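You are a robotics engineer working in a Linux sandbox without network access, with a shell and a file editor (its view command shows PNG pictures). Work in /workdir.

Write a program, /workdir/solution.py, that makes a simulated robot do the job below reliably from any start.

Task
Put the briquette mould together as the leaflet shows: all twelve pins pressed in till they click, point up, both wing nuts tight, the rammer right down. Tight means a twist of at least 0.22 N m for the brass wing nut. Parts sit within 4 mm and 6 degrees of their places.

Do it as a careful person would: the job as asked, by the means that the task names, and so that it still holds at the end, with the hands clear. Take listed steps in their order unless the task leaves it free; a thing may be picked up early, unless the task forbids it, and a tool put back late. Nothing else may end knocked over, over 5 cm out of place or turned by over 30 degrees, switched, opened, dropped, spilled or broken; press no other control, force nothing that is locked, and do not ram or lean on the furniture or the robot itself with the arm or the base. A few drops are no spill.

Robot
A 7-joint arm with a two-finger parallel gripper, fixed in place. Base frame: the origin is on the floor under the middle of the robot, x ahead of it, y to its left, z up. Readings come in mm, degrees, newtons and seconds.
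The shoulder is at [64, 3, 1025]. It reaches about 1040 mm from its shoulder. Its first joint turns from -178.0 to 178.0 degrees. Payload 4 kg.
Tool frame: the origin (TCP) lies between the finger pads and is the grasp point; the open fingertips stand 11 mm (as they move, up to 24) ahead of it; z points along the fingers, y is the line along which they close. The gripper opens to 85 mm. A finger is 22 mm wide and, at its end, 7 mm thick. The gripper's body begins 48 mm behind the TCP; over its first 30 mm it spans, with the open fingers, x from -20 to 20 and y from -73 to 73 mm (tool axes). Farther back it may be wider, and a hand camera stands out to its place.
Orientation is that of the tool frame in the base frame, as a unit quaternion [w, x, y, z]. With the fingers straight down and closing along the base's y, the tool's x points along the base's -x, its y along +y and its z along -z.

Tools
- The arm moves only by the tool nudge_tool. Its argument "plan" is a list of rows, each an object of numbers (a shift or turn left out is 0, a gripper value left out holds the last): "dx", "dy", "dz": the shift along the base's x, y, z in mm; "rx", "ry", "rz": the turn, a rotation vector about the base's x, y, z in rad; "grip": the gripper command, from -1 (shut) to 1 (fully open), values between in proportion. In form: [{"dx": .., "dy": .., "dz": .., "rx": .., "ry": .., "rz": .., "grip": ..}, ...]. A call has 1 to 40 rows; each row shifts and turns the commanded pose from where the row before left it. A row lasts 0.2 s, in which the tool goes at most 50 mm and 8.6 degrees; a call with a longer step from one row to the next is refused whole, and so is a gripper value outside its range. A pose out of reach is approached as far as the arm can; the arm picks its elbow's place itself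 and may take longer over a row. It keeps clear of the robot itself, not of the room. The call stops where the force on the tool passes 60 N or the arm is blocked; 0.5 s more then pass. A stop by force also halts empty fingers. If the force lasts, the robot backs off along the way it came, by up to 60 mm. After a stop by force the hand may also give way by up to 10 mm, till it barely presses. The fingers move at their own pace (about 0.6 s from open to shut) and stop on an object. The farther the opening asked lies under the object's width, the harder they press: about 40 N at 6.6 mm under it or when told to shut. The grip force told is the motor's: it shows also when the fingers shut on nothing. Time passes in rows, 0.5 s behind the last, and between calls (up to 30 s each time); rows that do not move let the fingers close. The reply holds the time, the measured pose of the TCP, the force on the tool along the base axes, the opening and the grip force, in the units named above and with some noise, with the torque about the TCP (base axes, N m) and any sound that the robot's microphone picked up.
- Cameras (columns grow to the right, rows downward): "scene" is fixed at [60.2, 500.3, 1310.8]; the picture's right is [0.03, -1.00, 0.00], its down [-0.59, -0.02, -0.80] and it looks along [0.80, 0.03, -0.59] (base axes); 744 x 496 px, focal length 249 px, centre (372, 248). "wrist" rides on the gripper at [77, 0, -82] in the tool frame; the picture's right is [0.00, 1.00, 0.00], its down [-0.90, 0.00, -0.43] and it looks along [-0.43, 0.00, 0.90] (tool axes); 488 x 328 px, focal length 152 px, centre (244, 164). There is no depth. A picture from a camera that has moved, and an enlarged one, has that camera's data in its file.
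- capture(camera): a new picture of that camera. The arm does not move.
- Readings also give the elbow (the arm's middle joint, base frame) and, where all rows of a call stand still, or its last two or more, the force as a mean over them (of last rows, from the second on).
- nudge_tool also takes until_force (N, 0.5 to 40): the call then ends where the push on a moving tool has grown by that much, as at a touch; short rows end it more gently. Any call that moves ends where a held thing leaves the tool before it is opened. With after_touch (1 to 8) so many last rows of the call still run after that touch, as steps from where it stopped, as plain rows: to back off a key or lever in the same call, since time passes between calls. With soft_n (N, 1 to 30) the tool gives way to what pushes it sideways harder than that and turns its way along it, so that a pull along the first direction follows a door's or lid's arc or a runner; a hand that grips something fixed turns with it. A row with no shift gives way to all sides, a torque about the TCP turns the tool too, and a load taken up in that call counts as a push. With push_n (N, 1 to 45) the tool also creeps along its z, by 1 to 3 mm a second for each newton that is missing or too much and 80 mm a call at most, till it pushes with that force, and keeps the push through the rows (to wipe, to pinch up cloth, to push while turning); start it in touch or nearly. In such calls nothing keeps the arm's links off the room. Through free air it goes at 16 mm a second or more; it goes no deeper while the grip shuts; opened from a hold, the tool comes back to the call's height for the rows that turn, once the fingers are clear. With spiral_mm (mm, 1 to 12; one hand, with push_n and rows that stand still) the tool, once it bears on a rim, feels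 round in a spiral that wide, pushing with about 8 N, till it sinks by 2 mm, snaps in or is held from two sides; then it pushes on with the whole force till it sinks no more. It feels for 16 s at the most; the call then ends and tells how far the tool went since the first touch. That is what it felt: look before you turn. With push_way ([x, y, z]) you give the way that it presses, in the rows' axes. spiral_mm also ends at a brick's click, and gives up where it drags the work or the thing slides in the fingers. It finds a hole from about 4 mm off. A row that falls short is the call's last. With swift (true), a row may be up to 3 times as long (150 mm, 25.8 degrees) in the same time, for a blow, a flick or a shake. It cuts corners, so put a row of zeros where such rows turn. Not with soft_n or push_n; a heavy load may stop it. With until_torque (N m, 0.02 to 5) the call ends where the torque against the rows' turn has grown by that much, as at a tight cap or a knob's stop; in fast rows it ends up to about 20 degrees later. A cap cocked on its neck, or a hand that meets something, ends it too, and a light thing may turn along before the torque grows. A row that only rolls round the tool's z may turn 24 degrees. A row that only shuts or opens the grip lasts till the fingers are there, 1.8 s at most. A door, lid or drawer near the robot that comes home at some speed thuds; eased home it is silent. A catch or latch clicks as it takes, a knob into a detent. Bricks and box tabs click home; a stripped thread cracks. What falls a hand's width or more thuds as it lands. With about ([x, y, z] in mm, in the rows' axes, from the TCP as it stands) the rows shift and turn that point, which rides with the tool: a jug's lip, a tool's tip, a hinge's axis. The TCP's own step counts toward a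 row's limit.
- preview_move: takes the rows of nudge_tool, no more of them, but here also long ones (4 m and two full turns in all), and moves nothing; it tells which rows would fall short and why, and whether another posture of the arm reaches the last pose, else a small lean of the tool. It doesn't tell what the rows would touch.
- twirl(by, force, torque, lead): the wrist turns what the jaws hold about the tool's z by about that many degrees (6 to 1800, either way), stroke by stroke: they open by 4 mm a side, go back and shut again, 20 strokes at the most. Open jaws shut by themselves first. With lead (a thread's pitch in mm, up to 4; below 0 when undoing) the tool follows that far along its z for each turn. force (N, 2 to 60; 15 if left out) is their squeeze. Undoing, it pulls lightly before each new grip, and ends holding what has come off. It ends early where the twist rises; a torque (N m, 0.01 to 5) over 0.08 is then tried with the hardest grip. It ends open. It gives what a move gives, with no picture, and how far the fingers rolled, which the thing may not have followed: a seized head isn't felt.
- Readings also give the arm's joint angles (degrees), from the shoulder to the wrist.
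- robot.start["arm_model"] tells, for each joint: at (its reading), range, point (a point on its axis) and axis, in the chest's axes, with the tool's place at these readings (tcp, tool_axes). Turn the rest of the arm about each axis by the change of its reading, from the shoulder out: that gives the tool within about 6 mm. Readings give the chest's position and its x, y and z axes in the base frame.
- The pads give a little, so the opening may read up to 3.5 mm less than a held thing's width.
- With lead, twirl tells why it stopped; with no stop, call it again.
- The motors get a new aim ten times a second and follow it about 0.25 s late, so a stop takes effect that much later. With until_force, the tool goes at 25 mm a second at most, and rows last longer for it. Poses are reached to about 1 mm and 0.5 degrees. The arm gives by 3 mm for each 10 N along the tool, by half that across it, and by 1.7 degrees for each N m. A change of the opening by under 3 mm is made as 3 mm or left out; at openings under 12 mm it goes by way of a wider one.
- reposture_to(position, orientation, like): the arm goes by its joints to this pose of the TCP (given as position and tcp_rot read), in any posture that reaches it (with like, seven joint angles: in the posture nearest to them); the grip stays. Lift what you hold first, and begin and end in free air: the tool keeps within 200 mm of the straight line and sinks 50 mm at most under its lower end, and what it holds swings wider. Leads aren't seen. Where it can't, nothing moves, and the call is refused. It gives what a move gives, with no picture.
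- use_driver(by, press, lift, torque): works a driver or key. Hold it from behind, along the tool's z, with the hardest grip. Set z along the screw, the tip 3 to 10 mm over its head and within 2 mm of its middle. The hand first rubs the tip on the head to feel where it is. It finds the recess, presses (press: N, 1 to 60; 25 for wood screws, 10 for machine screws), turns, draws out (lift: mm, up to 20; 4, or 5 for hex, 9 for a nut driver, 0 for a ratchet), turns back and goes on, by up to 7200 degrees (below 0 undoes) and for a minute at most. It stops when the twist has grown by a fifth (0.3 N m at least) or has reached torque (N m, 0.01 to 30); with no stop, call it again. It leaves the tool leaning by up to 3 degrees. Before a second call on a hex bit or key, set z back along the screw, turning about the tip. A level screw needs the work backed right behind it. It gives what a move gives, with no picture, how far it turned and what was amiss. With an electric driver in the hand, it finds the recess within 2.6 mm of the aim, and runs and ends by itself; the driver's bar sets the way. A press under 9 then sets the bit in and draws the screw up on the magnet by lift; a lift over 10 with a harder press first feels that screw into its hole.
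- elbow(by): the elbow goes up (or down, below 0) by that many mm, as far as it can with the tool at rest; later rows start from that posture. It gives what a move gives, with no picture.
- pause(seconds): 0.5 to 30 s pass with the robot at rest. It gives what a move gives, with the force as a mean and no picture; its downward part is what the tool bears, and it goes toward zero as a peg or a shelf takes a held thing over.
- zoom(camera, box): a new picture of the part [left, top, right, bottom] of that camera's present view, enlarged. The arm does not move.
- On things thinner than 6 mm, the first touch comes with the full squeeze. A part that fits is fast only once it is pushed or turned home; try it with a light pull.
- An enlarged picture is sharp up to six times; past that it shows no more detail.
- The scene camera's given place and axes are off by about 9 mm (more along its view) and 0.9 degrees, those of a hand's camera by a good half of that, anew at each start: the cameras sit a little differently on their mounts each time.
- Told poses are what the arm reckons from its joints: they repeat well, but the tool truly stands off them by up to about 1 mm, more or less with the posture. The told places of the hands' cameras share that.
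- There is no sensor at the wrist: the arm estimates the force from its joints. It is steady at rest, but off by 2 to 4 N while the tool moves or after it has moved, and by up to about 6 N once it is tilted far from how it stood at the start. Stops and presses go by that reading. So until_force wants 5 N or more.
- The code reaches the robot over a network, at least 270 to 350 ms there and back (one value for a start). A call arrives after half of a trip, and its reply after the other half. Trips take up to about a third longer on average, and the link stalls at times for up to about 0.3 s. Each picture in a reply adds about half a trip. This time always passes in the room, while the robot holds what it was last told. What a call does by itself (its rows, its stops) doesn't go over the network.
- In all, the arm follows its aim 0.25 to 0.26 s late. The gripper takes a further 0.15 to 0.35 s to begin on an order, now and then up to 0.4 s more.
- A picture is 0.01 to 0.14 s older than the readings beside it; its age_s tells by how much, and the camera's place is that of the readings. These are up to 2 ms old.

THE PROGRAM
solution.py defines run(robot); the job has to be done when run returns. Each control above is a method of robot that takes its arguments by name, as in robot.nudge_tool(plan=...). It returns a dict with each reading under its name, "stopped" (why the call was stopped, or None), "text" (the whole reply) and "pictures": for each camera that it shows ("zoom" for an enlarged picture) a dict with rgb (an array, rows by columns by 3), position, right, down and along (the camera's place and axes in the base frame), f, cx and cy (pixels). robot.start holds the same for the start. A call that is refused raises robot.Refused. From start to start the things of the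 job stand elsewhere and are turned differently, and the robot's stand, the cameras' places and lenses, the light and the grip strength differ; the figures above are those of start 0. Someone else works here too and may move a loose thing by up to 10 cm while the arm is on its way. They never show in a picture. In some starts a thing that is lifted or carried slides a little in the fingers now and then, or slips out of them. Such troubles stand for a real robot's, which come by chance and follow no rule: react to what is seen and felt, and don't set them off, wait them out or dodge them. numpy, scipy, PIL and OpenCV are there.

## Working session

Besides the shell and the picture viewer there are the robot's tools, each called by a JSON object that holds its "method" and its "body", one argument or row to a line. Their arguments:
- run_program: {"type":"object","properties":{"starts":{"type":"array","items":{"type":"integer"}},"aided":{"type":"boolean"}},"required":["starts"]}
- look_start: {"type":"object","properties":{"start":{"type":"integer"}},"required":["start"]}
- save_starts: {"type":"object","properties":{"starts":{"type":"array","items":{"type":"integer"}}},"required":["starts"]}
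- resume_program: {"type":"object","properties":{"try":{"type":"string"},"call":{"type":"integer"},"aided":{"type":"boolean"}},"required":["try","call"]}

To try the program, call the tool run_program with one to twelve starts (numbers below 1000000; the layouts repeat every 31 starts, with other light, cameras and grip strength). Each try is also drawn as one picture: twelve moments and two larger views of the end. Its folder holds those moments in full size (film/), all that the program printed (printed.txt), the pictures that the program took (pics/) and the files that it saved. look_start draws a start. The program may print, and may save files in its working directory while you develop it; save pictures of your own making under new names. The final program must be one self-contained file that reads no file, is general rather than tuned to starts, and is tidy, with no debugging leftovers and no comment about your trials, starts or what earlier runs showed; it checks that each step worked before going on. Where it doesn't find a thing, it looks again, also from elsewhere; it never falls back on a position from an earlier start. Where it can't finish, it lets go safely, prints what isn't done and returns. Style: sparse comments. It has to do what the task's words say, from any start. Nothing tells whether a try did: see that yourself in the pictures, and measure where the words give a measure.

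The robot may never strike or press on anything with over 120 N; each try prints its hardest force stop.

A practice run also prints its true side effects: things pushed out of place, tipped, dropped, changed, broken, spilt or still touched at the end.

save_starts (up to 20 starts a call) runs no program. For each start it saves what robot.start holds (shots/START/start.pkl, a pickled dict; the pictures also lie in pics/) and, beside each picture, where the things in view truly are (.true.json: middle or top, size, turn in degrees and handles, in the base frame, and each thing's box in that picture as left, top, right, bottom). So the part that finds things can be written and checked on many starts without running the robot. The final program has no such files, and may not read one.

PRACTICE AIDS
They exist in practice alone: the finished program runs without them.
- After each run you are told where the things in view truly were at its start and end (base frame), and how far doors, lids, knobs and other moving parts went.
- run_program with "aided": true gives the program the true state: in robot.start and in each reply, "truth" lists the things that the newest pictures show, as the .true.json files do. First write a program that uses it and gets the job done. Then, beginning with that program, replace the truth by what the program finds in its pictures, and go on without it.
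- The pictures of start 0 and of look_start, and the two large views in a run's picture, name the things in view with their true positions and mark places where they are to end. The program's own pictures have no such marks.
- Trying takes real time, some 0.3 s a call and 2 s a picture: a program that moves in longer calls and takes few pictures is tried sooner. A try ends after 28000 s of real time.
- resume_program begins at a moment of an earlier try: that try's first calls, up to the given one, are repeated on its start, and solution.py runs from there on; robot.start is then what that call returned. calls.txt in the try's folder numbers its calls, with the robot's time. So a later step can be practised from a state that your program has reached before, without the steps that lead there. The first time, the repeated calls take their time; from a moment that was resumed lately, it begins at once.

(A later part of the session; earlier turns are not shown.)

```bash
cd /workdir; cat src/f_bench.py src/z_run.py
```

```text
# ---------------------------------------------------------------- the job

class Bench:
    """What is known of the table, and the moves that every step uses. things: name -> pose."""

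    def __init__(self, robot):
        self.robot, self.arm = robot, Arm(robot)
        self.things = {}
        self.seated, self.fitted = [], set()
        self.held, self.held_width, self.lost_at, self.put_off = None, 0.0, {}, {}
        self.tried = []

    @property
    def base(self):
        return self.things["base"]

    def level(self, above_base=0.0):
        return self.base[2, 3] + above_base

    def on_base(self, x, y, z=0.0):
        return apply(self.base, [x, y, z])

    def bulk(self, name, T=None):
        return [apply(self.things[name] if T is None else T, P) for P in BULK[name.split()[0]]]

    def relief(self, without=None, extra=()):
        pieces = [P for name in self.things if name != without for P in self.bulk(name)]
        pieces += [P for k in self.seated for P in self.bulk("pin", self.base @ shift(*HOLES[k] - PIN_DEPTH * UP))]
        return Relief(self.base[:3, 3], self.level(-BASE_THICK - BOARD_THICK), pieces + list(extra))

    def go_over(self, goal, width):
        """Takes the empty hand up, over everything on the table, and down to the goal. True if it was stopped."""
        arm = self.arm
        hand = np.r_[finger_points(0), finger_points(85), BODY]
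        top = max([self.level(STUD_TOP + 20 * ("barrel" in self.fitted))] + [P[:, 2].max() for name in self.things for P in self.bulk(name)])
        z = top + 16 - min((hand @ T[2, :3]).min() for T in (arm.aim, goal))
        way = [arm.eased(shift(z=z - T[2, 3]) @ T) for T in (arm.aim, goal) if T[2, 3] < z - 1]
        return arm.move(*way, goal, width=width, still=2)

    def unwind(self):
        """High over the table, brings the arm back to a posture with the elbow on top."""
        arm = self.arm
        arm.move(arm.eased(shift(z=max(self.level(280) - arm.aim[2, 3], 1)) @ arm.aim), still=1)
        az = arm.azimuth(arm.aim[:3, 3])
        for reach, height in ((480, 280), (560, 330), (400, 330)) if arm.pose[2, 3] > self.level(200) else ():
            if arm.reposture(down(np.r_[arm.shoulder[:2], self.level(height)] + polar(reach, az), az)):
                return note('unwound', reach, arm.reply['joint angles'])  # dev
                return

    def travel(self, goal, width=None):
        arm = self.arm
        if arm.wound_up:
            self.unwind()
        stopped = self.go_over(goal, width)
        if not arm.reply["stopped"] and (stopped or arm.wound_up and tilt_of(goal) < 35):
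            self.unwind()
            stopped = self.go_over(goal, width)
        if stopped:
            arm.rise(30)
            raise Snag("the hand was stopped on its way")
        arm.settle()

    def view(self, target, radius, side=0.0, lean=0.0, above=STUD_TOP + 25, width=None):
        self.travel(self.arm.viewpoint(target, self.level(above), side, lean), width)
        return self.arm.look(target, radius)

    def low_way(self, goal, vias, relief, points):
        """Poses from here by the vias to above the goal, at each place just high enough for those tool points."""
        arm = self.arm
        stops = np.array([arm.aim[:3, 3], *vias, goal[:3, 3]])
        along = np.r_[0, np.cumsum(gap(stops[1:], stops[:-1]) + 1e-3)]
        poses = [arm.aim] + arm.path(arm.aim, goal, 8 * max(norm(stops[-1] - stops[0]), 1) / max(along[-1], 8), 3.0)
        s = np.linspace(0, along[-1], len(poses))
        places = np.c_[np.interp(s, along, stops[:, 0]), np.interp(s, along, stops[:, 1]), np.zeros(len(s))]
        poses = [shift(*(p - T[:3, 3])) @ T for p, T in zip(places, poses)]
        need = np.array([16 - relief.above(apply(T, points), True) for T in poses])
        z = (need - 1.5 * np.maximum(abs(s[:, None] - s) - 12, 0)).max(1)
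        z[0], z[-1] = max(z[0], stops[0, 2]), max(z[-1], stops[-1, 2])
        z = np.minimum(np.maximum.accumulate(z), np.maximum.accumulate(z[::-1])[::-1])
        return [shift(z=h) @ T for h, T in zip(z, poses)], z.mean() + 0.05 * along[-1]

    def carry(self, goal, routes=((),)):
        """Takes the held part to that pose of it, by the lowest route."""
        arm, (name, held) = self.arm, self.held
        goal = arm.within_reach(goal @ inv(held))
        points = np.concatenate([finger_points(arm.width), BODY, *self.bulk(name, held)])
        relief = self.relief()
        way = min((self.low_way(goal, vias, relief, points) for vias in routes), key=lambda w: w[1])[0]
        rows = arm.path(arm.aim, way[0], 25, 7) + [way[0]]
        for T, after in zip(way[1:], way[2:]):
            d = between(rows[-1], after)
            if norm(d[:3]) > 22 or norm(d[3:]) > 7:
                rows += arm.path(rows[-1], arm.within_reach(T), 40, 8)
        rows += arm.path(rows[-1], arm.within_reach(way[-1]), 40, 8)
        stopped = arm.run(rows + rows[-1:] + arm.path(rows[-1], goal, 25, 7) + [goal] * 2)
        self.check_hold()
        if stopped:
            raise Snag(f"the {name} met something on its way")
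        arm.settle()

    def check_hold(self):
        arm = self.arm
        if "left the tool" in (arm.reply["stopped"] or "") or arm.width < min(self.held_width - 4, 0.6 * self.held_width):
            name, held = self.held
            self.held = None
            self.lost_at[name.split()[0]] = (arm.pose @ held)[:3, 3]
            note('DROP', name, arm.pose[:3, 3], arm.reply['stopped'], truth(name.split()[0], arm.pose[:3, 3], 200))  # dev
            raise Snag(f"the {name} slipped from the fingers")

    def can_reach(self, tool, rise=0.0):
        arm = self.arm
        return (tool[2, 0] > -0.75 and tilt_of(tool) < 68 and abs(arm.roll_of(tool) - arm.azimuth(tool[:3, 3])) < 150
                and all(arm.slack(T) > 0 for T in (tool, shift(z=rise) @ tool, tool @ shift(z=-35))))

    def choose(self, name, grasps, goals, rise=(30, 30), own=(), costs=None):
        """The cheapest grasp with which the hand can take the part and set it at one of the goals, that goal and the cost.

        A grasp that was tried in vain costs more."""
        arm, relief, best = self.arm, self.relief(name), (None, None, np.inf)
        start = self.relief(name, own) if len(own) else relief

        def strain(tool):
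            return (tilt_of(tool) / 45) ** 2 + 0.004 * abs(arm.roll_of(tool) - arm.azimuth(tool[:3, 3]))

        def price(g):
            return g.cost + strain(g.tool) + 1.5 * sum((abs(T - g.tool)[:3] < (0.2, 0.2, 0.2, 8)).all() for T in self.tried)
        for first, g in sorted(((price(g), g) for g in grasps), key=lambda pair: pair[0]):
            if first > best[2]:
                break
            if not self.can_reach(g.tool, rise[0]) or any(start.clearance(g.tool @ shift(z=-back), *widths) < 0.3 for back, widths in (
                    (0, (g.width, g.opening)), (15, (g.opening,)), (35, (g.opening,)))):
                continue
            relative = inv(self.things[name]) @ g.tool
            for goal, extra in zip(goals, costs or [0.0] * len(goals)):
                tool = goal @ relative
                cost = first + strain(tool) + extra
                if cost < best[2] and self.can_reach(tool, rise[1]) and relief.clearance(tool, g.width, g.width + 8) > 0.5:
                    best = g, goal, cost
        return best

    def free_spot(self, name, radius, near, lane=160):
        """The nearest place on the board, within easy reach, with that much room around it and a lane for the hand before it."""
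        relief, board, shoulder = self.relief(name), self.things["board"], self.arm.shoulder
        spots = apply(board, box(np.arange(-440, 441, 10), np.arange(-170 + max(radius + 8, 62), 120, 10), (0,)))
        flat = abs(relief.height(spots[:, None] + disc(radius)) - board[2, 3]).max(1) < 1
        toward = (shoulder - spots) * [1, 1, 0] / gap(spots, shoulder)[:, None]
        before = spots[:, None, None] + np.arange(0, lane + 1, 20)[:, None, None] * toward[:, None, None] + polar(35, np.arange(0, 360, 30))
        flat &= relief.height(before, True).max((1, 2)) < board[2, 3] + 30
        if not flat.any():
            raise Trouble("no free place on the board")
        return min(spots[flat], key=lambda p: gap(p, near) + 10 * max(gap(p, shoulder) - 690, 0))

    def look_at(self, name, T):
        points = np.concatenate(self.bulk(name, T))
        middle = (points.min(0) + points.max(0)) / 2
        return self.arm.look(middle, norm(points - middle, axis=1).max() + 8)

    def take(self, name, grasp, shape):
        """Checks that the part is still there, shuts the fingers on it and lifts it a little. False if they did not get it."""
        arm, before, known = self.arm, grasp.tool @ shift(z=-35), self.things[name]
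        self.tried.append(grasp.tool)
        self.travel(before, grasp.opening)
        T, share = fit([self.look_at(name, known)], shape, known, (0.3, 0.3, 0.05, 0.05, 0.05, 0.5), (2, 1.5, 1))
        note('check', name, between(known, T), share)  # dev
        if share < 0.28 or gap(T[:3, 3], known[:3, 3]) > 2.5:
            return False
        self.things[name], tool = T, T @ inv(known) @ grasp.tool
        arm.move(tool, step=5, still=1, until_force=12)
        off = between(tool, arm.pose)
        width = arm.grip(0) if norm(off[:3]) < 3 else -9
        note('take', name, off, 'tilt', tilt_of(grasp.tool), 'width', grasp.width, width, arm.reply['force'], truth(name.split()[0], self.things[name][:3, 3]))  # dev
        if not max(grasp.width - 5, 0.5) < width < grasp.width + 4:
            arm.grip(grasp.opening)
            arm.move(before)
            arm.settle()
            return False
        self.held, self.held_width = (name, inv(arm.pose) @ self.things.pop(name)), width
        arm.move(shift(z=22) @ arm.aim, step=10, still=1)
        self.check_hold()
        arm.settle()
        return True

    def lower(self, goal, force=8.0, beyond=6.0):
        """Lowers the held part onto that pose till it bears. Returns how far above it the part stopped."""
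        arm, tool = self.arm, goal @ inv(self.held[1])
        arm.move(shift(z=arm.aim[2, 3] - tool[2, 3]) @ tool, step=14, angle=3, still=1)
        arm.move(shift(z=-beyond) @ tool, step=5, until_force=force)
        self.check_hold()
        return arm.pose[2, 3] - tool[2, 3]

    def release(self, by=9.0, back=35.0):
        """Opens the fingers a little and draws them back along themselves."""
        arm, (name, held) = self.arm, self.held
        self.things[name], self.held = arm.pose @ held, None
        arm.grip(max(arm.width + by, 14))
        arm.move(arm.aim @ shift(z=-back), step=15, still=1)
        arm.settle()

    def set_down(self, goal):
        self.carry(shift(z=22) @ goal)
        left = self.lower(goal, 6.0, 8.0)
        note('set', self.held[0], left, self.arm.width, truth(self.held[0].split()[0], goal[:3, 3]))  # dev
        self.release()

    def let_go(self):
        """Sets down whatever the hand holds, as it is turned, and lifts the hand clear."""
        arm = self.arm
        try:
            if self.held:
                name, held = self.held
                points = np.concatenate(self.bulk(name, arm.pose @ held))
                foot = np.r_[points[:, :2].mean(0), points[:, 2].min()]
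                spot = self.free_spot(name, gap(points, foot).max() + 25 * (name[:3] in ("pin", "nut")), foot, 0)
                self.set_down(shift(*spot - foot) @ arm.pose @ held)
        except Trouble:
            if self.held:
                arm.touch(200, 6)
                self.release()
        arm.rise(40)

    def press_on(self, p, force=10.0):
        """Presses on that place with shut fingers. Returns the height at which they stopped."""
        arm = self.arm
        self.travel(down(p + (tip_ahead(0) + 25) * UP, arm.azimuth(p)), 0)
        arm.touch(110, force)
        z = arm.pose[2, 3] - tip_ahead(0)
        arm.rise(p[2] + 25 - z)
        return z

    # ---- the base

    def base_in(self, view, centre, half, step, heights):
        """Likely poses of the base, best first."""
        found = sorted((f for dz in heights for f in search([view], base_shape(), centre + dz * UP, half, step)), key=lambda f: -f[1])
        return [T for k, (T, score) in enumerate(found)
                if score > 0.45 and all(gap(T[:3, 3], other[:3, 3]) > 90 for other, _ in found[:k])]

    def find_base(self):
        arm = self.arm
        ahead = np.array([550.0, 0.0, arm.shoulder[2] - 260])
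        places = [T[:3, 3] for T in self.base_in(View(self.robot.start["pictures"]["scene"]), ahead, 800, 4.0, (-30, 0, 30))[:3]]
        places += [np.r_[arm.shoulder[:2], ahead[2]] + polar(600, a) for a in (0, 30, 60, -30, -60, 90, -90)]
        for k, place in enumerate(places):
            T = arm.viewpoint(place, ahead[2] + 175, 0, -10)
            if k == 0:
                arm.reposture(T)
            arm.move(T, width=0, still=2)
            view = arm.look()
            for guess in self.base_in(view, np.r_[place[:2], ahead[2]], 300, 2.5, range(-45, 46, 15))[:2]:
                T, share = fit([view], base_shape(), guess, (30, 30, 30, 1, 1, 30), (10, 6, 4, 3))
                note('wrist', pp(T), share)  # dev
                if share > 0.7:
                    self.things["base"] = stand(T[:3, 3], arm.azimuth(T[:3, 3]) - 90 + wrap(yaw_of(T) - arm.azimuth(T[:3, 3]) + 90, 180))
                    return True
        raise Trouble("the base was not found")

    def calibrate(self):
        """Finds the wrist camera's true mount from views of the base, and its height by a touch."""
        arm, views = self.arm, []
        for height, aside in ((185, [(55, -50, 125), (55, 50, 40), (55, -50, -40), (55, 50, -125)]),
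                              (100, [(0, 0, -120), (0, 0, 120), (0, 0, 0)])):
            centre = self.on_base(0, 0)
            for x, y, side in aside:
                T = down(centre + height * UP, arm.azimuth(centre) + side) @ shift(-x, -y)
                arm.move(arm.within_reach(T), angle=8.3, still=2)
                views.append(arm.look(centre, 105))
            arm.mount[:] = arm.told_mount
            self.things["base"], share = calibrate(views, base_shape(), self.base, arm.mount)
            note('cal', pp(self.base), share, between(arm.told_mount, arm.mount))  # dev
            if share < 0.45:
                raise Trouble("the views of the base do not agree")
        arm.move(down(self.on_base(0, 0, 60), arm.roll_of(arm.aim)))
        if not arm.touch(65):
            raise Trouble("the base was not felt")
        error = arm.pose[2, 3] - tip_ahead(0) - self.level()
        arm.mount[2, 3] -= error
        self.things["base"] = stand(self.base[:3, 3] + error * UP, yaw_of(self.base))
        note('touch', error, pp(self.base))  # dev
        arm.rise(120, width=30, step=45)
        return True

    def see_base(self, view=None):
        """Follows the base, which is loose, in a picture from where the hand is. False if it is not seen there."""
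        view, T = view or self.arm.look(self.on_base(0, 0), 115), self.base
        for _ in range(3):
            last, (T, share) = T, fit([view], base_shape(self.seated, "barrel" in self.fitted), T, (0.5, 0.5, 0.05, 0.02, 0.02, 0.5))
            if norm(between(last, T)) < 1.5:
                break
        note('base', between(self.base, T)[[0, 1, 5]], share)  # dev
        if share > 0.5:
            self.things["base"] = stand(np.r_[T[:2, 3], self.level()], yaw_of(T))
        return share > 0.5




# ---------------------------------------------------------------- the leaflet

def run(robot):
    job = Job(robot)
    steps = [("find the base", job.find_base),
             ("calibrate the hand camera", job.calibrate),
             ("look over the board", job.survey),
             ("find the pins", job.find_pins),
             ("press in the pins", job.press_pins),
             ("put the lifter over the pins", job.fit_lifter),
             ("find the wing nuts", job.find_nuts),
             ("put the barrel on", job.fit_barrel),
             ("put on the first wing nut", lambda: job.fit_nut("nut 0", STUD_AT)),
             ("put on the second wing nut", lambda: job.fit_nut("nut 1", -STUD_AT)),
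             ("tighten the second wing nut", lambda: job.tighten("nut 1", -STUD_AT)),
             ("tighten the first wing nut", lambda: job.tighten("nut 0", STUD_AT)),
             ("check the second wing nut", lambda: job.tighten("nut 1", -STUD_AT)),
             ("push the rammer right down", job.fit_rammer)]
    for k, (what, step) in enumerate(steps):
        try:
            job.attempt(step)
            checkpoint(job, str(k))  # dev
        except (Trouble, robot.Refused) as why:
            job.let_go()
            print(f"Could not {what}: {why}.")
            print("Not done: " + "; ".join(name for name, _ in steps[k:]) + ".")
            return
    job.arm.rise(80, width=85)
    print("The mould is assembled.")
```

```bash
cd /workdir; cat src/e_arm.py src/d_room.py src/c_parts.py
```

```text
# ---------------------------------------------------------------- the arm

UPPER_ARM, FOREARM, WRIST_BACK, WRIST_REACH = 420.8, 314.3, 309.7, 722.0


class Arm:
    """Moves the tool between poses and takes pictures. aim is the pose last commanded."""

    def __init__(self, robot):
        self.robot, self.reply = robot, robot.start
        self.shoulder = np.array(robot.start["chest position"]) + [60.0, 0.0, 0.0]
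        self.aim = self.pose
        self.wide = robot.start["pictures"]["wrist"]
        self.told_mount = inv(self.pose) @ View(self.wide).told
        self.mount = self.told_mount.copy()
        self.heard = ""

    @property
    def pose(self):
        T = shift(*self.reply["position"])
        T[:3, :3] = Rotation.from_quat(np.roll(self.reply["tcp_rot"], -1)).as_matrix()
        return T

    @property
    def width(self):
        return self.reply["gripper_width"]

    @property
    def clicked(self):
        return "snap" in self.heard or "click" in self.heard

    @property
    def wound_up(self):
        """True in a posture that leaves the wrist little room to turn."""
        joints = self.reply["joint angles"]
        return abs(joints[2]) > 60 or abs(joints[4]) > 90

    def azimuth(self, p):
        return heading(np.asarray(p)[:2] - self.shoulder[:2])

    def wrist(self, T):
        return apply(T, [0, 0, -WRIST_BACK]) - self.shoulder

    def slack(self, T):
        """About how many mm the pose is from the arm's limits, with the elbow on top."""
        wrist = self.wrist(T)
        d = norm(wrist)
        slope = np.arcsin(wrist[2] / d) - np.arccos(np.clip((FOREARM ** 2 + d ** 2 - UPPER_ARM ** 2) / (2 * FOREARM * d), -1, 1))
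        bend = np.degrees(np.arccos(np.clip(polar(np.cos(slope), heading(wrist), np.sin(slope)) @ T[:3, 2], -1, 1)))
        return min(WRIST_REACH - d, d - 285, 2 * (110 - bend))

    def within_reach(self, T):
        """The pose, if it is too far, leaning outward a little and then drawn in."""
        def over(wrist):
            return max(norm(wrist[:2]) - np.sqrt(max((WRIST_REACH + 4) ** 2 - wrist[2] ** 2, 0)), 0)
        az = heading(self.wrist(T))
        T = moved(T, np.r_[0, 0, 0, polar(min(over(self.wrist(T)) / 5, 5), az - 90)])
        return shift(*polar(-over(self.wrist(T)), az)) @ T

    def eased(self, T):
        """The pose, set more upright as far as the arm needs it."""
        upright = between(T, down(T[:3, 3], self.roll_of(T)))
        poses = (self.within_reach(moved(T, s * upright)) for s in np.linspace(0, 1, 13))
        return next((P for P in poses if self.slack(P) > -6), T)

    def roll_of(self, T):
        """The tool's yaw, unwrapped the way that the last joint can turn."""
        az = self.azimuth(T[:3, 3])
        return az + wrap(heading(T[:, 1]) + 90 - az)

    def path(self, A, B, step, angle):
        ya, yb = self.roll_of(A), self.roll_of(B)
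        level = turn(z=-ya) @ A
        lean = between(level, turn(z=-yb) @ B)[3:]
        way = B[:3, 3] - A[:3, 3]
        n = int(max(norm(way) / step, (abs(yb - ya) + norm(lean)) / angle)) + 1
        out = []
        for s in np.arange(1, n + 1) / n:
            T = turn(z=ya + s * (yb - ya)) @ turn(*(s * lean)) @ level
            T[:3, 3] = A[:3, 3] + s * way
            out.append(self.within_reach(T) if norm(way) > 25 else T)
        return out

    def run(self, poses, width=None, **stops):
        """Sends the poses as rows. True if the tool was stopped on the way."""
        self.heard = ""
        for k in range(0, len(poses), 40):
            chunk, start = poses[k:k + 40], self.aim
            steps = [between(a, b) for a, b in zip([start] + chunk, chunk)]
            rows = [dict(zip(("dx", "dy", "dz", "rx", "ry", "rz"), np.r_[d[:3], np.radians(d[3:])].tolist())) for d in steps]
            if width is not None:
                rows[0]["grip"] = float(np.clip(width / 42.5 - 1, -1, 1))
            try:
                self.reply = self.robot.nudge_tool(plan=rows, **stops)
            except self.robot.Refused as why:
                raise Snag(f"a move was refused ({why})") from why
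            self.heard += str(self.reply.get("heard") or "")
            self.aim = chunk[-1]
            if self.reply["stopped"] or "out of reach" in self.reply["text"]:
                self.aim = self.stopped_at([start] + chunk) if stops else self.pose
                return True
        return False

    def stopped_at(self, poses):
        """The place on the commanded way that is nearest to where the tool stands."""
        here = self.pose
        fine = [moved(a, s * between(a, b)) for a, b in zip(poses, poses[1:]) for s in np.linspace(0, 1, 11)]
        return min(fine, key=lambda T: norm(between(T, here)))

    def move(self, *goals, width=None, step=45.0, angle=7.5, still=0, **stops):
        poses, at = [], self.aim
        for goal in goals:
            poses += poses[-1:] + self.path(at, goal, step, angle)
            at = poses[-1]
        return self.run(poses + poses[-1:] * still, width, **stops)

    def settle(self):
        """In free air, takes up where the tool really comes to stand, which changes with posture and load."""
        error = between(self.aim, self.pose)
        self.aim = moved(self.aim, error if norm(error) > 0.9 else error / 2)

    def rise(self, by, width=None, step=30.0):
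        self.move(shift(z=by) @ self.aim, width=width, step=step, still=1)
        self.settle()

    def grip(self, width):
        self.run([self.aim] * 2, width)
        return self.width

    def touch(self, depth, force=7.0, step=4.0):
        """Goes down by depth at most. True if it met something."""
        return self.move(shift(z=-depth) @ self.aim, step=step, until_force=force)

    def reposture(self, T):
        az = self.azimuth(T[:3, 3])
        q = np.roll(Rotation.from_matrix(T[:3, :3]).as_quat(), 1)
        try:
            self.reply = self.robot.reposture_to(position=T[:3, 3].tolist(), orientation=q.tolist(),
                                                 like=[az, 20, 0, 80, 0, 80, self.roll_of(T) - az])
        except self.robot.Refused:
            return False
        self.aim = self.pose
        return True

    def look(self, target=None, radius=None):
        """A wrist picture, enlarged so that it just holds a ball of that radius about the target."""
        if target is None:
            pic = self.robot.capture(camera="wrist")["pictures"]["wrist"]
        else:
            wide = View(self.wide, self.pose, self.mount)
            size = np.array(wide.free.shape[::-1], float)
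            uv = wide.project(np.asarray(target) + radius * (wide.pose[:3, :2] @ polar(1.0, np.arange(0, 360, 30))[:, :2].T).T)
            half = size / 2 * np.clip((np.ptp(uv, axis=0) / size).max(), 1 / 6, 1)
            mid = np.clip((uv.min(0) + uv.max(0)) / 2, half, size - half)
            pic = self.robot.zoom(camera="wrist", box=np.r_[mid - half, mid + half].round().astype(int).tolist())["pictures"]["zoom"]
        tool = View(pic).told @ inv(self.told_mount)
        tool[:3, 3] = self.reply["position"]
        return View(pic, tool, self.mount, self.width)

    def viewpoint(self, target, floor, side=0.0, lean=0.0):
        """A pose for looking at the target with the fingertips at the height floor.

        side turns the view away from the robot's direction, lean slants it outward."""
        for yaw in self.azimuth(target) + side * np.array([1, 0.7, 0.4, 0]):
            for slant in lean + np.arange(0, 60, 4.0):
                for tilt in np.arange(max(slant - 10, 0), min(slant + 27, 66), 4.0):
                    T = down([0, 0, floor + 24], yaw, tilt)
                    eye = (T @ self.mount)[:3, 3]
                    T[:2, 3] = target[:2] - eye[:2] - polar((eye[2] - target[2]) * np.tan(np.radians(slant)), yaw)[:2]
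                    if self.slack(T) > 0:
                        return T
        return self.eased(T)

# ---------------------------------------------------------------- keeping clear

@lru_cache(64)
def finger_points(width, spacing=4.0):
    """Points on the pads and links of the fingers, in the tool frame."""
    tip, w = tip_ahead(width), width / 2
    knuckle, joint, root = np.array([[w + 7.7, tip - 44.5], [w + 25.7, tip - 51], [13.2, -77.5]])

    def link(*ends):
        return (np.array(ends)[:, None] + polar(6.5, np.arange(0, 360, 45))[:, :2]).reshape(-1, 2)
    points = []
    for half, outline in ((11, [(w, tip), (w + 7, tip), (w + 7, tip - 38), (w, tip - 38)]),
                          (7.5, [(w + 7, tip), (w + 13.5, tip - 5), (w + 13.5, tip - 38)]),
                          (15, link(knuckle, joint)), (15, link(joint, (54 + w / 5, -64 - w / 2))),
                          (20, link(0.8 * knuckle + 0.2 * root, root))):
        corners = np.array(outline)[ConvexHull(outline).vertices]
        for a, b in zip(corners, np.roll(corners, -1, 0)):
            points += [(x, *p) for p in np.linspace(a, b, int(norm(b - a) / spacing) + 1, endpoint=False)
                       for x in np.linspace(-half, half, int(2 * half / spacing) + 2)]
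    return np.r_[points, np.multiply(points, [1, -1, 1])]


BODY = np.concatenate([drum(r, z, z - 15) for r, z in ((40, -72), (44, -102), (45, -132), (48, -170), (48, -215), (48, -260), (48, -305))]
                      + [box((55, 68, 82, 96), (-22, -8, 8, 22), (-112, -90, -70))])


class Relief:
    """The height of everything known on the table, as two maps: a close one and one with room to spare."""
    CELL = 1.5

    def __init__(self, centre, table, pieces):
        self.corner = np.asarray(centre[:2]) - 750
        self.close = np.full((1000, 1000), table, np.float32)
        for P in sorted(pieces, key=lambda P: P[:, 2].max()):
            hull = cv2.convexHull(np.rint((P[:, :2] - self.corner) / self.CELL * 16).astype(np.int32))
            cv2.fillConvexPoly(self.close, hull, float(P[:, 2].max()), shift=4)
        self.roomy = cv2.dilate(self.close, cv2.getStructuringElement(cv2.MORPH_ELLIPSE, (17, 17)))
        self.close = cv2.dilate(self.close, cv2.getStructuringElement(cv2.MORPH_CROSS, (3, 3)))

    def height(self, P, roomy=False):
        k = np.clip(np.rint((P[..., :2] - self.corner) / self.CELL).astype(int), 0, 999)
        return (self.roomy if roomy else self.close)[k[..., 1], k[..., 0]]

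    def above(self, P, roomy=False):
        return (P[..., 2] - self.height(P, roomy)).min(-1)

    def clearance(self, T, *widths):
        """How far the hand stays above things at this pose, at each of these openings."""
        fingers = np.concatenate([finger_points(w) for w in widths])
        return min(self.above(apply(T, fingers)), self.above(apply(T, BODY), True) - 4)


class Grasp:
    """A pose of the tool, the width that it shuts on, the opening it comes with, and its cost."""

    def __init__(self, tool, width, opening, cost=0.0):
        self.tool, self.width, self.opening, self.cost = tool, width, opening, cost


def tilt_of(tool):
    return 180 - lean_of(tool)


def tools_across(axis, tilts):
    """The orientations that close along the axis, leaning by each tilt, with the camera on the upper side."""
    for y in (axis / norm(axis), -axis / norm(axis)):
        z = y * y[2] - UP
        T = np.eye(4)
        T[:3, :3] = np.c_[np.cross(y, z) / norm(z), y, z / norm(z)]
        for tilt in tilts:
            yield T @ turn(y=tilt)


def skin(pieces, spacing=1.2):
    """Points spread over the edges of convex pieces."""
    points = []
    for P in pieces:
        hull = ConvexHull(P)
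        for face, others, plane in zip(hull.simplices, hull.neighbors, hull.equations):
            for k, other in enumerate(others):
                if plane[:3] @ hull.equations[other, :3] < 0.999:
                    a, b = P[np.delete(face, k)]
                    points.append(np.linspace(a, b, int(norm(b - a) / spacing) + 2))
    points = np.concatenate(points)
    return points[np.unique(np.rint(points / spacing), axis=0, return_index=True)[1]]


def pinches(points, centre, axis, width, relief, cost=0.0):
    """Grasps of a small part, given by points on it, that close along the axis about centre.

    A grasp costs less the deeper both contacts lie in the pads."""
    opening, tip = max(width + 9, 16), tip_ahead(width)
    fingers = np.r_[finger_points(width, 9.0), finger_points(opening, 9.0)]
    fingers = fingers[fingers[:, 2] > tip - 47]
    offsets = box(np.arange(-12, 13, 2.0), (0,), np.arange(0, 17, 1.0))
    found = []
    for R in tools_across(axis, range(-66, 67, 6)):
        Q = (points - centre) @ R[:3, :3]
        depth = np.minimum(11 - abs(Q[:, 0] + offsets[:, :1]), offsets[:, 2:] - Q[:, 2])
        side = Q[:, 1]
        hold = np.minimum(*(np.max(depth, 1, where=(s * side > width / 2 - 1.0), initial=-9) for s in (-1, 1)))
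        foul = np.max(depth, 1, where=abs(side) > width / 2 + 1.5, initial=-9)
        at = centre - (offsets * [1, 0, -1] + tip * UP) @ R[:3, :3].T
        room = relief.above(at[:, None] + apply(R, fingers))
        worth = np.where((foul < -1.2) & (room > 0.4), np.minimum(hold, 6) + 0.3 * np.minimum(room, 3) + 0.4 * np.minimum(-foul, 3), -9)
        k = worth.argmax()
        if worth[k] > 0 and hold[k] > 1.5:
            found.append(Grasp(shift(*at[k]) @ R, width, opening, cost - worth[k]))
    return found


# ---------------------------------------------------------------- the parts

HOLES = np.r_[polar(15.0, 45 + 90 * np.arange(4)), polar(36.5, 22.5 + 45 * np.arange(8))]
RACK = box(44.0 * np.arange(-1.5, 2), (-50, 0, 50), (0,))
BOARD_THICK, BASE_THICK, STUD_AT, STUD_TOP = 12.0, 20.0, 80.0, 93.0
PIN_LENGTH, PIN_DEPTH, PIN_GRIP = 85.0, 16.0, 28.0
LIFTER_THICK, POST_AT, POST_TOP = 4.5, 74.3, 40.0
BARREL_HIGH, BARREL_WALL = 74.0, 53.4
RAMMER_HIGH, KNOB_AT = 116.0, 102.0
NUT_SEAT, PITCH = 80.0, 1.25

# The room that each part takes up, as convex pieces.
BULK = {
    "board": [box((-450, 450), (-170, 170), (0,))],
    "rack": [box((-90, 90), (-72, 72), (-70,))],
    "base": [box((-100, 100), (-65, 65), (0,))] + [drum(4, 0, STUD_TOP, (x, 0)) for x in (-STUD_AT, STUD_AT)],
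    "pin": [drum(6, 0, PIN_LENGTH - 9), drum(2.25, PIN_LENGTH - 9, PIN_LENGTH)],
    "lifter": [drum(59, 0, LIFTER_THICK), box((-13, 13), (-86, -70, 70, 86), (0, LIFTER_THICK))]
    + [drum(7.5, 0, POST_TOP, (0, y)) for y in (-POST_AT, POST_AT)],
    "barrel": [drum(55, 0, BARREL_HIGH)] + [box((56 * s, 75 * s, 93 * s), (-14, 14), (71, BARREL_HIGH)) for s in (-1, 1)],
    "rammer": [drum(50, 0, 10.5), drum(17, 90, RAMMER_HIGH)],
}


def warmth(rgb):
    return (rgb[..., 0] - rgb[..., 2]) / (rgb[..., 0] + rgb[..., 2] + 60)


def board_shape():
    """Origin in the middle of the top face, x along it."""
    s = Shape(warmth)
    for z, kind in ((0, s.FAR), (-BOARD_THICK, s.NEAR)):
        s.line(*box((450,), (-170, 170), (z,)), *box((-450,), (170, -170), (z,)), np.array([450, -170, z]), kind=kind)
    return s


def base_shape(pins=(), barrel=False):
    """Origin in the middle of the top face, x through the studs."""
    s = Shape(greenness, level=-2.2, period=180)
    for k in pins:
        s.rod(HOLES[k], 7.0, 0, PIN_LENGTH - PIN_DEPTH, sides=False)
    if barrel:
        s.rod((0, 0), 57.0, 0, LIFTER_THICK + BARREL_HIGH, sides=False)
    for side in (0, 180):
        R = turn(z=side)
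        s.rod(apply(R, [STUD_AT, 0, 0]), 4.5, 0, STUD_TOP, sides=False)
        for z, kind in ((-2.2, s.FAR), (-BASE_THICK, s.NEAR)):
            s.line(*apply(R, [[99.7, -59, z], [99.7, 59, z]]), kind=kind)
            s.line(*apply(R, [[94, 64.5, z], [-94, 64.5, z]]), kind=kind)
    return s


def lifter_shape():
    """Origin under the middle, y through the posts."""
    s = Shape(level=LIFTER_THICK, period=180)
    for c in HOLES:
        s.ring(c + LIFTER_THICK * UP, 6.5, hole=True)
    for z, kind in ((LIFTER_THICK, s.FAR), (0, s.NEAR)):
        s.ring([0, 0, z], 58.8, kind, keep=lambda P: abs(P[:, 0]) > 15)
        for side in (0, 180):
            s.line(*apply(turn(z=side), [[12.9, 61, z], [12.9, 85.8, z], [-12.9, 85.8, z], [-12.9, 61, z]]), kind=kind)
    for y in (-POST_AT, POST_AT):
        s.rod((0, y), 7.6, LIFTER_THICK, POST_TOP)
        s.ring([0, y, POST_TOP - 1], 7.6, s.FAR)
    return s


def barrel_shape():
    """Origin under the middle, x through the ears."""
    s = Shape(redness, level=BARREL_HIGH, period=180)
    s.ring([0, 0, BARREL_HIGH], 54.7, s.FAR, keep=lambda P: abs(P[:, 1]) > 16)
    s.ring([0, 0, 0], 54.7, s.NEAR, keep=lambda P: abs(P[:, 1]) > 24)
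    s.ring([0, 0, BARREL_HIGH], 52.1, s.INNER, hole=True)
    for side in (0, 180):
        R = turn(z=side)
        for z, kind in ((BARREL_HIGH, s.FAR), (BARREL_HIGH - 2.5, s.NEAR)):
            s.ring(apply(R, [STUD_AT, 0, z]), 5.1, kind, hole=True)
            s.line(*apply(R, [[57, -13.8, z], [92.9, -13.8, z], [92.9, 13.8, z], [57, 13.8, z]]), kind=kind)
    s.rod((0, 0), 54.7, 0, BARREL_HIGH - 3.5)
    return s


def rammer_shape():
    """Origin under the middle of its plate."""
    s = Shape(level=10.5, period=90)
    for c in HOLES:
        s.ring(c + 10.5 * UP, 6.4, hole=True)
    s.ring([0, 0, 10.5], 49.8)
    s.ring([0, 0, 0], 49.8, s.NEAR)
    s.rod((0, 0), 5.0, 10.5, 89)
    s.rod((0, 0), 17.0, 90, 110)
    s.ring([0, 0, 111], 17.0, s.FAR)
    return s
```

```bash
cd /workdir; for s in 13 15; do echo == $s; grep -n -v -e '^ *in ' -e '^ *push' -e '^ *base' runs/027_start$s/notes.txt | tail -n 75 | cut -c1-260; done
```

```text
== 13
136:[474 1044] on stud 83.32 0.99 [ 0.1 -0.3  0.2] 0.03
137:[480 1057] on stud 82.73 0.97 [ 0.  -0.3 -0.6] -0.09
138:[486 1073] on stud 82.11 0.97 [ 0.1 -0.3 -0.1] -0.11
139:[492 1088] on stud 81.3 0.96 [ 0.1 -0.2  0.4] -0.09
140:[498 1103] on stud 80.73 0.96 [ 0.1 -0.1 -0.2] -0.05
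141:[504 1117] on stud 80.16 0.96 [ 0.2 -0.2  0.5] -0.08
142:[506 1121] == checkpoint 8
143:[508 1127] unwound 480 [39.2, 23.8, 2.3, 76.1, -1.1, 80.1, 1.1]
144:[514 1141] nut nut 1 [732.6 115.  754.6] 0.8 ('[411.    9.3 -11. ] y-159.9 l92.4', array([-0.3,  0.9, -0. ])) []
145:[514 1141] upright None inf
146:[514 1141] flat (10, np.float64(-8.1), 16, 15) -7.5
147:[516 1152] check nut 1 [ 0.2  0.3 -0.  -0.   0.  -0. ] 0.78
148:[518 1157] take nut 1 [-0.  -0.4  0.4  0.1  0.   0.2] tilt 15.93 width 9.53 10.2 [-0.4, 1.0, -1.5] []
149:[520 1159] held nut 1 [0. 0. 0. 0. 0. 0.] 0.0 [728.6 105.4 777.5] y155.1 l92.4 []
150:[523 1168] set nut 1 0.16 10.2 []
151:[531 1185] nut nut 1 [516.6 234.4 753.8] 0.92 ('[169.2 -60.2 -11. ] y179.8 l89.9', array([-0.3,  0.9,  0. ])) []
152:[531 1185] upright (10, np.float64(-7.8), 23, 67) -5.17
153:[533 1193] check nut 1 [ 0.4  0.1 -0.  -0.   0.  -0.1] 0.8
154:[535 1197] take nut 1 [-0.1  0.3  0.1  0.2  0.1  0.1] tilt 23.4 width 9.53 10.2 [-1.4, 0.8, 0.0] []
155:[537 1199] held nut 1 [0. 0. 0. 0. 0. 0.] 0.0 [509.2 227.3 776.2] y134.7 l89.8 []
156:[540 1210] set nut 1 1.61 10.2 []
157:[545 1236] unwound 480 [46.1, 23.8, 0.4, 76.0, 0.0, 80.2, -0.2]
158:[551 1249] nut nut 1 [517.8 235.2 758.2] 0.76 ('[168.8 -47.8 -19.4] y-178.6 l0.4', array([0., 0., 1.])) []
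159:[553 1257] check nut 1 [ 0.2 -0.5 -0.   0.   0.   0. ] 0.81
160:[555 1262] take nut 1 [ 0.1  0.1 -0.5 -0.2 -0.2 -0.1] tilt 0.0 width 16.6 16.6 [1.3, 0.7, -1.3] []
161:[559 1272] SABOTAGE nut 1 24 43 [-10.8  89.6 109.2]
162:[559 1272] DROP nut 1 [486.7 460.3 902.7] left the tool [([488.0, 333.0, 858.0], 165.0, 0)]
163:[559 1272] SNAG the nut 1 slipped from the fingers
164:[568 1289] nut nut 1 [523.6 430.5 752.3] 0.82 ('[ 31.1  84.8 -11.6] y152.9 l90.0', array([ 0.3,  0.9, -0. ])) []
165:[568 1289] upright None inf
166:[568 1289] flat (10, np.float64(-8.1), 15, 14) -7.24
167:[570 1299] check nut 1 [-0.1  0.4 -0.  -0.   0.   0.2] 0.91
168:[572 1304] take nut 1 [-0.7 -0.3  0.3 -0.1 -0.  -0.2] tilt 14.87 width 9.53 10.2 [-0.3, 0.9, 0.1] []
169:[574 1306] held nut 1 [0. 0. 0. 0. 0. 0.] 0.0 [513.6 427.5 776.3] y108.0 l90.0 []
170:[577 1317] set nut 1 0.19 10.2 []
171:[585 1335] nut nut 1 [516.6 234.7 753.9] 0.85 ('[169.5 -37.1 -10.9] y1.0 l90.4', array([ 0.3,  0.9, -0. ])) []
172:[585 1335] upright (10, np.float64(-8.0), 61, 37) -5.26
173:[587 1341] check nut 1 [-0.   0.2  0.  -0.  -0.  -0.1] 0.99
174:[589 1346] take nut 1 [-0.2  0.2  1.2  0.1 -0.1  0.1] tilt 61.17 width 9.53 9.9 [-1.6, 0.8, -1.8] []
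175:[591 1348] held nut 1 [0. 0. 0. 0. 0. 0.] 0.0 [524.7 243.3 776.8] y-44.3 l90.6 []
176:[594 1359] set nut 1 1.32 9.9 []
177:[602 1377] nut nut 1 [517.1 234.3 757.8] 0.81 ('[170.3 -48.4 -19.5] y164.1 l0.1', array([0., 0., 1.])) []
178:[604 1385] check nut 1 [ 0.1 -0.2 -0.   0.   0.  -0. ] 0.87
179:[606 1390] take nut 1 [-0.1  0.2  0.   0.1 -0.1  0.1] tilt 0.0 width 16.6 16.6 [0.2, 2.1, -1.7] []
180:[610 1397] SABOTAGE nut 1 9 41 [101.9  41.2 114. ]
181:[610 1397] DROP nut 1 [532.  346.5 908.1] left the tool [([488.0, 333.0, 858.0], 165.0, 0)]
182:[610 1397] SNAG the nut 1 slipped from the fingers
183:[619 1415] nut nut 1 [521.5 317.7 752.3] 0.62 ('[115.5  15.6 -19.5] y60.8 l0.3', array([ 0., -0.,  1.])) [([488.0, 333.0, 858.0], 165.0, 0)]
184:[625 1431] nut nut 1 [523.7 318.5 752.3] 0.83 ('[115.3  14.9 -19.6] y60.6 l1.4', array([-0.,  0.,  1.])) [([488.0, 333.0, 858.0], 165.0, 0)]
185:[625 1431] upright (10, np.float64(-8.1), 43, 42) -5.99
186:[627 1439] check nut 1 [-0.1  0.3  0.  -0.  -0.  -0. ] 0.95
187:[629 1444] take nut 1 [-0.5  0.4  0.5 -0.1 -0.1  0. ] tilt 43.09 width 9.53 9.9 [-2.3, 0.2, -0.8] [([488.0, 333.0, 858.0], 165.0, 0)]
188:[631 1445] held nut 1 [0. 0. 0. 0. 0. 0.] 0.0 [523.4 318.7 768.4] y15.5 l1.4 []
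189:[634 1455] set nut 1 0.6 9.9 []
190:[639 1470] unwound 480 [45.3, 24.1, -0.8, 75.8, 0.4, 80.3, 0.0]
191:[645 1484] nut nut 1 [517.6 234.8 757.1] 0.79 ('[170.  -48.1 -19.7] y-14.9 l0.5', array([-0.,  0.,  1.])) []
192:[647 1492] check nut 1 [ 0.1 -0.3 -0.   0.  -0.  -0. ] 0.85
193:[649 1497] take nut 1 [-0.1  0.4  0.1 -0.   0.  -0. ] tilt 0.0 width 16.6 16.6 [-0.4, 0.4, -0.7] []
194:[653 1505] SABOTAGE nut 1 11 41 [ 87.1  59.  108.8]
195:[653 1505] DROP nut 1 [533.9 369.6 902.9] left the tool [([488.0, 333.0, 858.0], 165.0, 0)]
196:[653 1505] SNAG the nut 1 slipped from the fingers
197:[662 1522] nut nut 1 [527.8 348.6 752.3] 0.81 ('[97.  44.5  0.7] y48.1 l0.5', array([-0.,  0.,  1.])) [([488.0, 333.0, 858.0], 165.0, 0)]
198:[662 1522] upright (17, np.float64(-8.1), 12, 12) -7.82
199:[664 1530] check nut 1 [ 0.2  0.1 -0.  -0.   0.  -0.1] 0.97
200:[666 1535] take nut 1 [ 1.   0.5 -0.6 -0.1 -0.1  0. ] tilt 12.01 width 16.6 16.6 [-0.7, 1.8, -0.4] [([488.0, 333.0, 858.0], 165.0, 0)]
201:[668 1537] held nut 1 [0. 0. 0. 0. 0. 0.] 0.0 [531.  352.  789.1] y2.9 l0.5 []
202:[671 1543] SABOTAGE nut 1 9 20 [150.4 -23.9  67.5]
203:[671 1543] DROP nut 1 [531.5 270.8 862.7] left the tool [([488.0, 333.0, 858.0], 165.0, 0)]
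204:[671 1543] SNAG the nut 1 slipped from the fingers
205:[680 1560] nut nut 1 [520.8 275.4 752.3] 0.87 ('[144.8 -16.3 -18.9] y65.8 l0.6', array([ 0., -0.,  1.])) []
206:[680 1560] upright (17, np.float64(-8.1), 18, 18) -7.73
207:[682 1568] check nut 1 [ 0.3  0.4 -0.  -0.   0.   0. ] 0.84
208:[684 1573] take nut 1 [-0.6 -0.5  0.1  0.1  0.   0.1] tilt 18.01 width 16.6 16.6 [-0.6, 0.7, -0.1] []
209:[686 1575] held nut 1 [ 0.3 -0.  -0.7  0.1  0.   1.3] 0.97 [522.6 275.6 768.3] y22.0 l0.5 []
210:[689 1582] set nut 1 1.33 16.6 []
== 15
143:[429 965] check barrel [ 0.6 -0.2  0.   0.   0.  -0.9] 0.47
144:[431 970] take barrel [-0.8  0.4 -0.4  0.1  0.   0.3] tilt 2.08 width 3.5 4.1 [-1.4, 1.9, 1.8] [([612.0, 252.0, 785.0], 101.0, 0)]
145:[433 971] held barrel [-1.3  1.3  0.9  0.9  0.9  0.2] 0.69 [615.1 251.7 768.4] y100.9 l1.6 [([613.0, 252.0, 807.0], 101.0, 1)]
146:[436 977] SABOTAGE barrel 1 22 [208.8 -14.3  45.6]
147:[436 977] DROP barrel [549.8 253.8 890.5] left the tool [([611.0, 251.0, 784.0], 101.0, 0)]
148:[436 977] SNAG the barrel slipped from the fingers
149:[439 981] base [ 0.1 -0.3  0. ] 0.91
150:[445 993] locate barrel 0.89 [611.2 250.8 746.5] y101.5 l0.0 0.84 [([611.0, 251.0, 784.0], 101.0, 0)]
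151:[445 993] grasp [ -0.  -53.   81.5] 0.0 0.0
152:[447 996] check barrel [-0.1 -0.1  0.  -0.   0.  -0.1] 0.67
153:[449 1001] take barrel [-0.5  0.7 -0.6  0.1 -0.1 -0.1] tilt 0.0 width 3.5 4.1 [-0.5, 1.9, 1.7] [([611.0, 251.0, 784.0], 101.0, 0)]
154:[451 1002] held barrel [ 0.4  0.4 -0.2 -0.2  0.1  0.6] 0.68 [612.  250.5 768.1] y101.9 l0.4 [([612.0, 251.0, 806.0], 101.0, 1)]
155:[453 1009] held barrel [ 0.1  1.  -1.9  0.6  0.2 -0.6] 0.65 [467.2 424.4 853.8] y134.6 l0.5 [([467.0, 424.0, 890.0], 135.0, 1)]
156:[454 1009] base [-0.3  0.6 -0. ] 0.9
157:[456 1015] slip on barrel 30 -0.1 [0.0, 1.3, -3.5] [([466.0, 424.0, 837.0], 135.0, 1)]
158:[457 1015] held barrel [-0.  -0.5 -0.4 -0.1 -0.2 -0.2] 0.73 [466.3 423.5 800.5] y134.7 l0.2 [([466.0, 424.0, 838.0], 135.0, 1)]
159:[459 1020] slip on barrel 0 0.85 [-0.2, 2.5, -0.8] [([466.0, 425.0, 809.0], 135.0, 0)]
160:[465 1034] seat barrel [-0.7 -0.   1.3  0.  -0.   0.2] 0.63 [([466.0, 425.0, 809.0], 135.0, 0)]
161:[465 1034] == checkpoint 7
162:[471 1050] nut nut 0 [714.5 183.6 758.1] 0.82 ('[345.2   5.2 -19.2] y-179.9 l0.8', array([0., 0., 1.])) []
163:[473 1058] check nut 0 [-0.1 -0.2 -0.   0.  -0.  -0. ] 0.92
164:[475 1063] take nut 0 [-0.1  0.2  0.  -0.   0.  -0. ] tilt 0.0 width 16.6 16.8 [-0.1, 1.9, 1.0] []
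165:[478 1068] SABOTAGE nut 0 0 35 [335.8   4.7   2.1]
166:[478 1068] DROP nut 0 [707.5 190.2 796.5] left the tool [([665.0, 53.0, 744.0], 60.0, 83)]
167:[478 1068] SNAG the nut 0 slipped from the fingers
168:[487 1087] nut nut 0 [714.4 183.2 752.6] 0.81 ('[345.4   5.1 -19.3] y179.9 l0.2', array([0., 0., 1.])) []
169:[489 1093] check nut 0 [-0.3  0.2 -0.  -0.  -0.   0.1] 0.91
170:[491 1098] take nut 0 [ 0.3  0.  -0.2 -0.2  0.1 -0.2] tilt 0.0 width 16.6 16.8 [0.2, 2.8, 0.8] []
171:[494 1106] base [-0. -0. -0.] 0.82
172:[498 1116] stud -4.93 True 0.0 [-1.3, 1.4, -0.8] 16.8
173:[501 1119] on stud 87.26 0.88 [-0.1 -0.2  0.3] -0.06
174:[507 1137] on stud 86.4 0.86 [ 0.1 -0.2  0. ] 0.12
175:[513 1152] on stud 85.66 0.86 [ 0.2 -0.1  0.2] 0.24
176:[519 1166] on stud 85.55 0.92 [-0.2 -0.3 -0.3] -0.03
177:[525 1182] on stud 84.81 0.92 [-0.1 -0.3  0.1] 0.33
178:[531 1199] on stud 83.72 0.89 [-0.1 -0.3  0.1] -0.07
179:[537 1214] on stud 83.26 0.88 [-0.1 -0.3  0.4] 0.01
180:[543 1230] on stud 82.61 0.88 [-0.1 -0.2  0.4] 0.22
181:[549 1244] on stud 82.29 0.86 [-0.2 -0.2  0.3] -0.13
182:[555 1258] on stud 81.54 0.84 [-0.1 -0.2  0. ] -0.09
183:[561 1275] on stud 80.74 0.83 [-0.1 -0.3  0.1] -0.02
184:[567 1288] on stud 81.06 0.94 [ 0.  -0.5  0.1] 0.03
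185:[569 1292] == checkpoint 8
186:[576 1312] unwound 480 [-9.8, 23.8, 0.1, 76.0, -0.2, 80.1, 0.4]
187:[578 1316] nut nut 1 [664.8  52.8 743.6] 0.83 ('[ 392.4 -125.2  -23.8] y105.4 l85.0', array([0.4, 0.9, 0.1])) [([665.0, 53.0, 744.0], 60.0, 84)]
188:[578 1316] upright None inf
189:[578 1316] flat (10, np.float64(-4.3), 0, 7) -3.66
190:[580 1326] check nut 1 [ 0.1  0.1 -0.  -0.   0.   0.1] 0.85
191:[582 1332] take nut 1 [-0.2  0.1 -0.2 -0.   0.1  0.2] tilt 0.14 width 10.16 10.4 [1.0, 2.1, 2.1] [([663.0, 52.0, 746.0], 57.0, 84)]
192:[584 1333] held nut 1 [0. 0. 0. 0. 0. 0.] 0.0 [656.1  58.1 764.3] y60.4 l84.9 []
193:[587 1344] set nut 1 -4.07 10.4 [([553.0, 270.0, 756.0], -47.0, 92)]
194:[595 1362] nut nut 1 [553.5 269.1 750.6] 0.85 ('[168.2 -37.3 -11.5] y-2.0 l90.6', array([ 0.3,  0.9, -0. ])) [([551.0, 272.0, 755.0], -47.0, 90)]
195:[595 1362] upright (10, np.float64(-8.0), 61, 37) -5.25
196:[597 1369] check nut 1 [ 0.2  0.3  0.  -0.   0.  -0.1] 0.98
197:[599 1374] take nut 1 [-0.3 -0.9 -0.4 -0.1  0.1  0. ] tilt 61.23 width 9.53 10.4 [-0.3, -1.9, 1.6] [([551.0, 272.0, 755.0], -47.0, 90)]
198:[601 1375] held nut 1 [0. 0. 0. 0. 0. 0.] 0.0 [559.3 279.7 777. ] y-47.2 l90.7 []
199:[604 1387] set nut 1 0.19 9.9 [([554.0, 269.0, 758.0], -76.0, 1)]
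200:[612 1406] nut nut 1 [553.2 269.1 757.5] 0.83 ('[171.6 -48.  -20.4] y149.0 l0.3', array([-0., -0.,  1.])) [([554.0, 269.0, 758.0], -76.0, 0)]
201:[614 1414] check nut 1 [-0.3  0.3  0.  -0.  -0.  -0.2] 0.76
202:[616 1419] take nut 1 [ 0.1 -0.1 -0.3 -0.1 -0.1  0.1] tilt 0.0 width 16.6 16.8 [1.2, 2.2, 0.5] [([554.0, 269.0, 758.0], -76.0, 0)]
203:[620 1431] base [ 0.7 -1.2  0.2] 0.91
204:[624 1442] stud -0.49 False 11.8 [0.3, 2.6, -1.5] 16.8
205:[627 1448] SABOTAGE nut 1 7 25 [-80.2   0.7 105.4]
206:[629 1457] DROP nut 1 [411.1 480.1 893.4] stopped in row 3: the force on the tool changed by as much as was asked; the commanded pose now lies on the row's line, as far along as the tool got [([410.0, 481.0, 865.0], 24.0, 0)]
207:[629 1457] SNAG the nut 1 slipped from the fingers
208:[638 1477] nut nut 1 [399.7 465.9 752.6] 0.0 False [([410.0, 481.0, 865.0], 24.0, 0)]
209:[641 1490] unwound 480 [84.6, 24.0, -2.2, 75.8, 1.1, 80.3, -0.5]
210:[648 1511] unwound 480 [64.0, 24.0, -1.4, 75.7, 0.7, 80.4, -0.3]
211:[650 1515] nut nut 1 [142.  532.  752.6] 0.0 False []
212:[660 1540] nut nut 1 [177.1 514.9 752.6] 0.0 False []
213:[673 1571] unwound 480 [73.5, 23.9, -2.1, 75.8, 0.7, 80.3, -0.2]
214:[675 1575] nut nut 1 [ 48.9 546.3 752.6] 0.0 False []
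215:[689 1605] nut nut 1 [270.  398.9 752.6] 0.0 False []
216:[697 1624] nut nut 1 [-15.9 705.4 752.6] 0.0 False []
217:[705 1643] nut nut 1 [-40.3 703.  752.6] 0.0 False []
```

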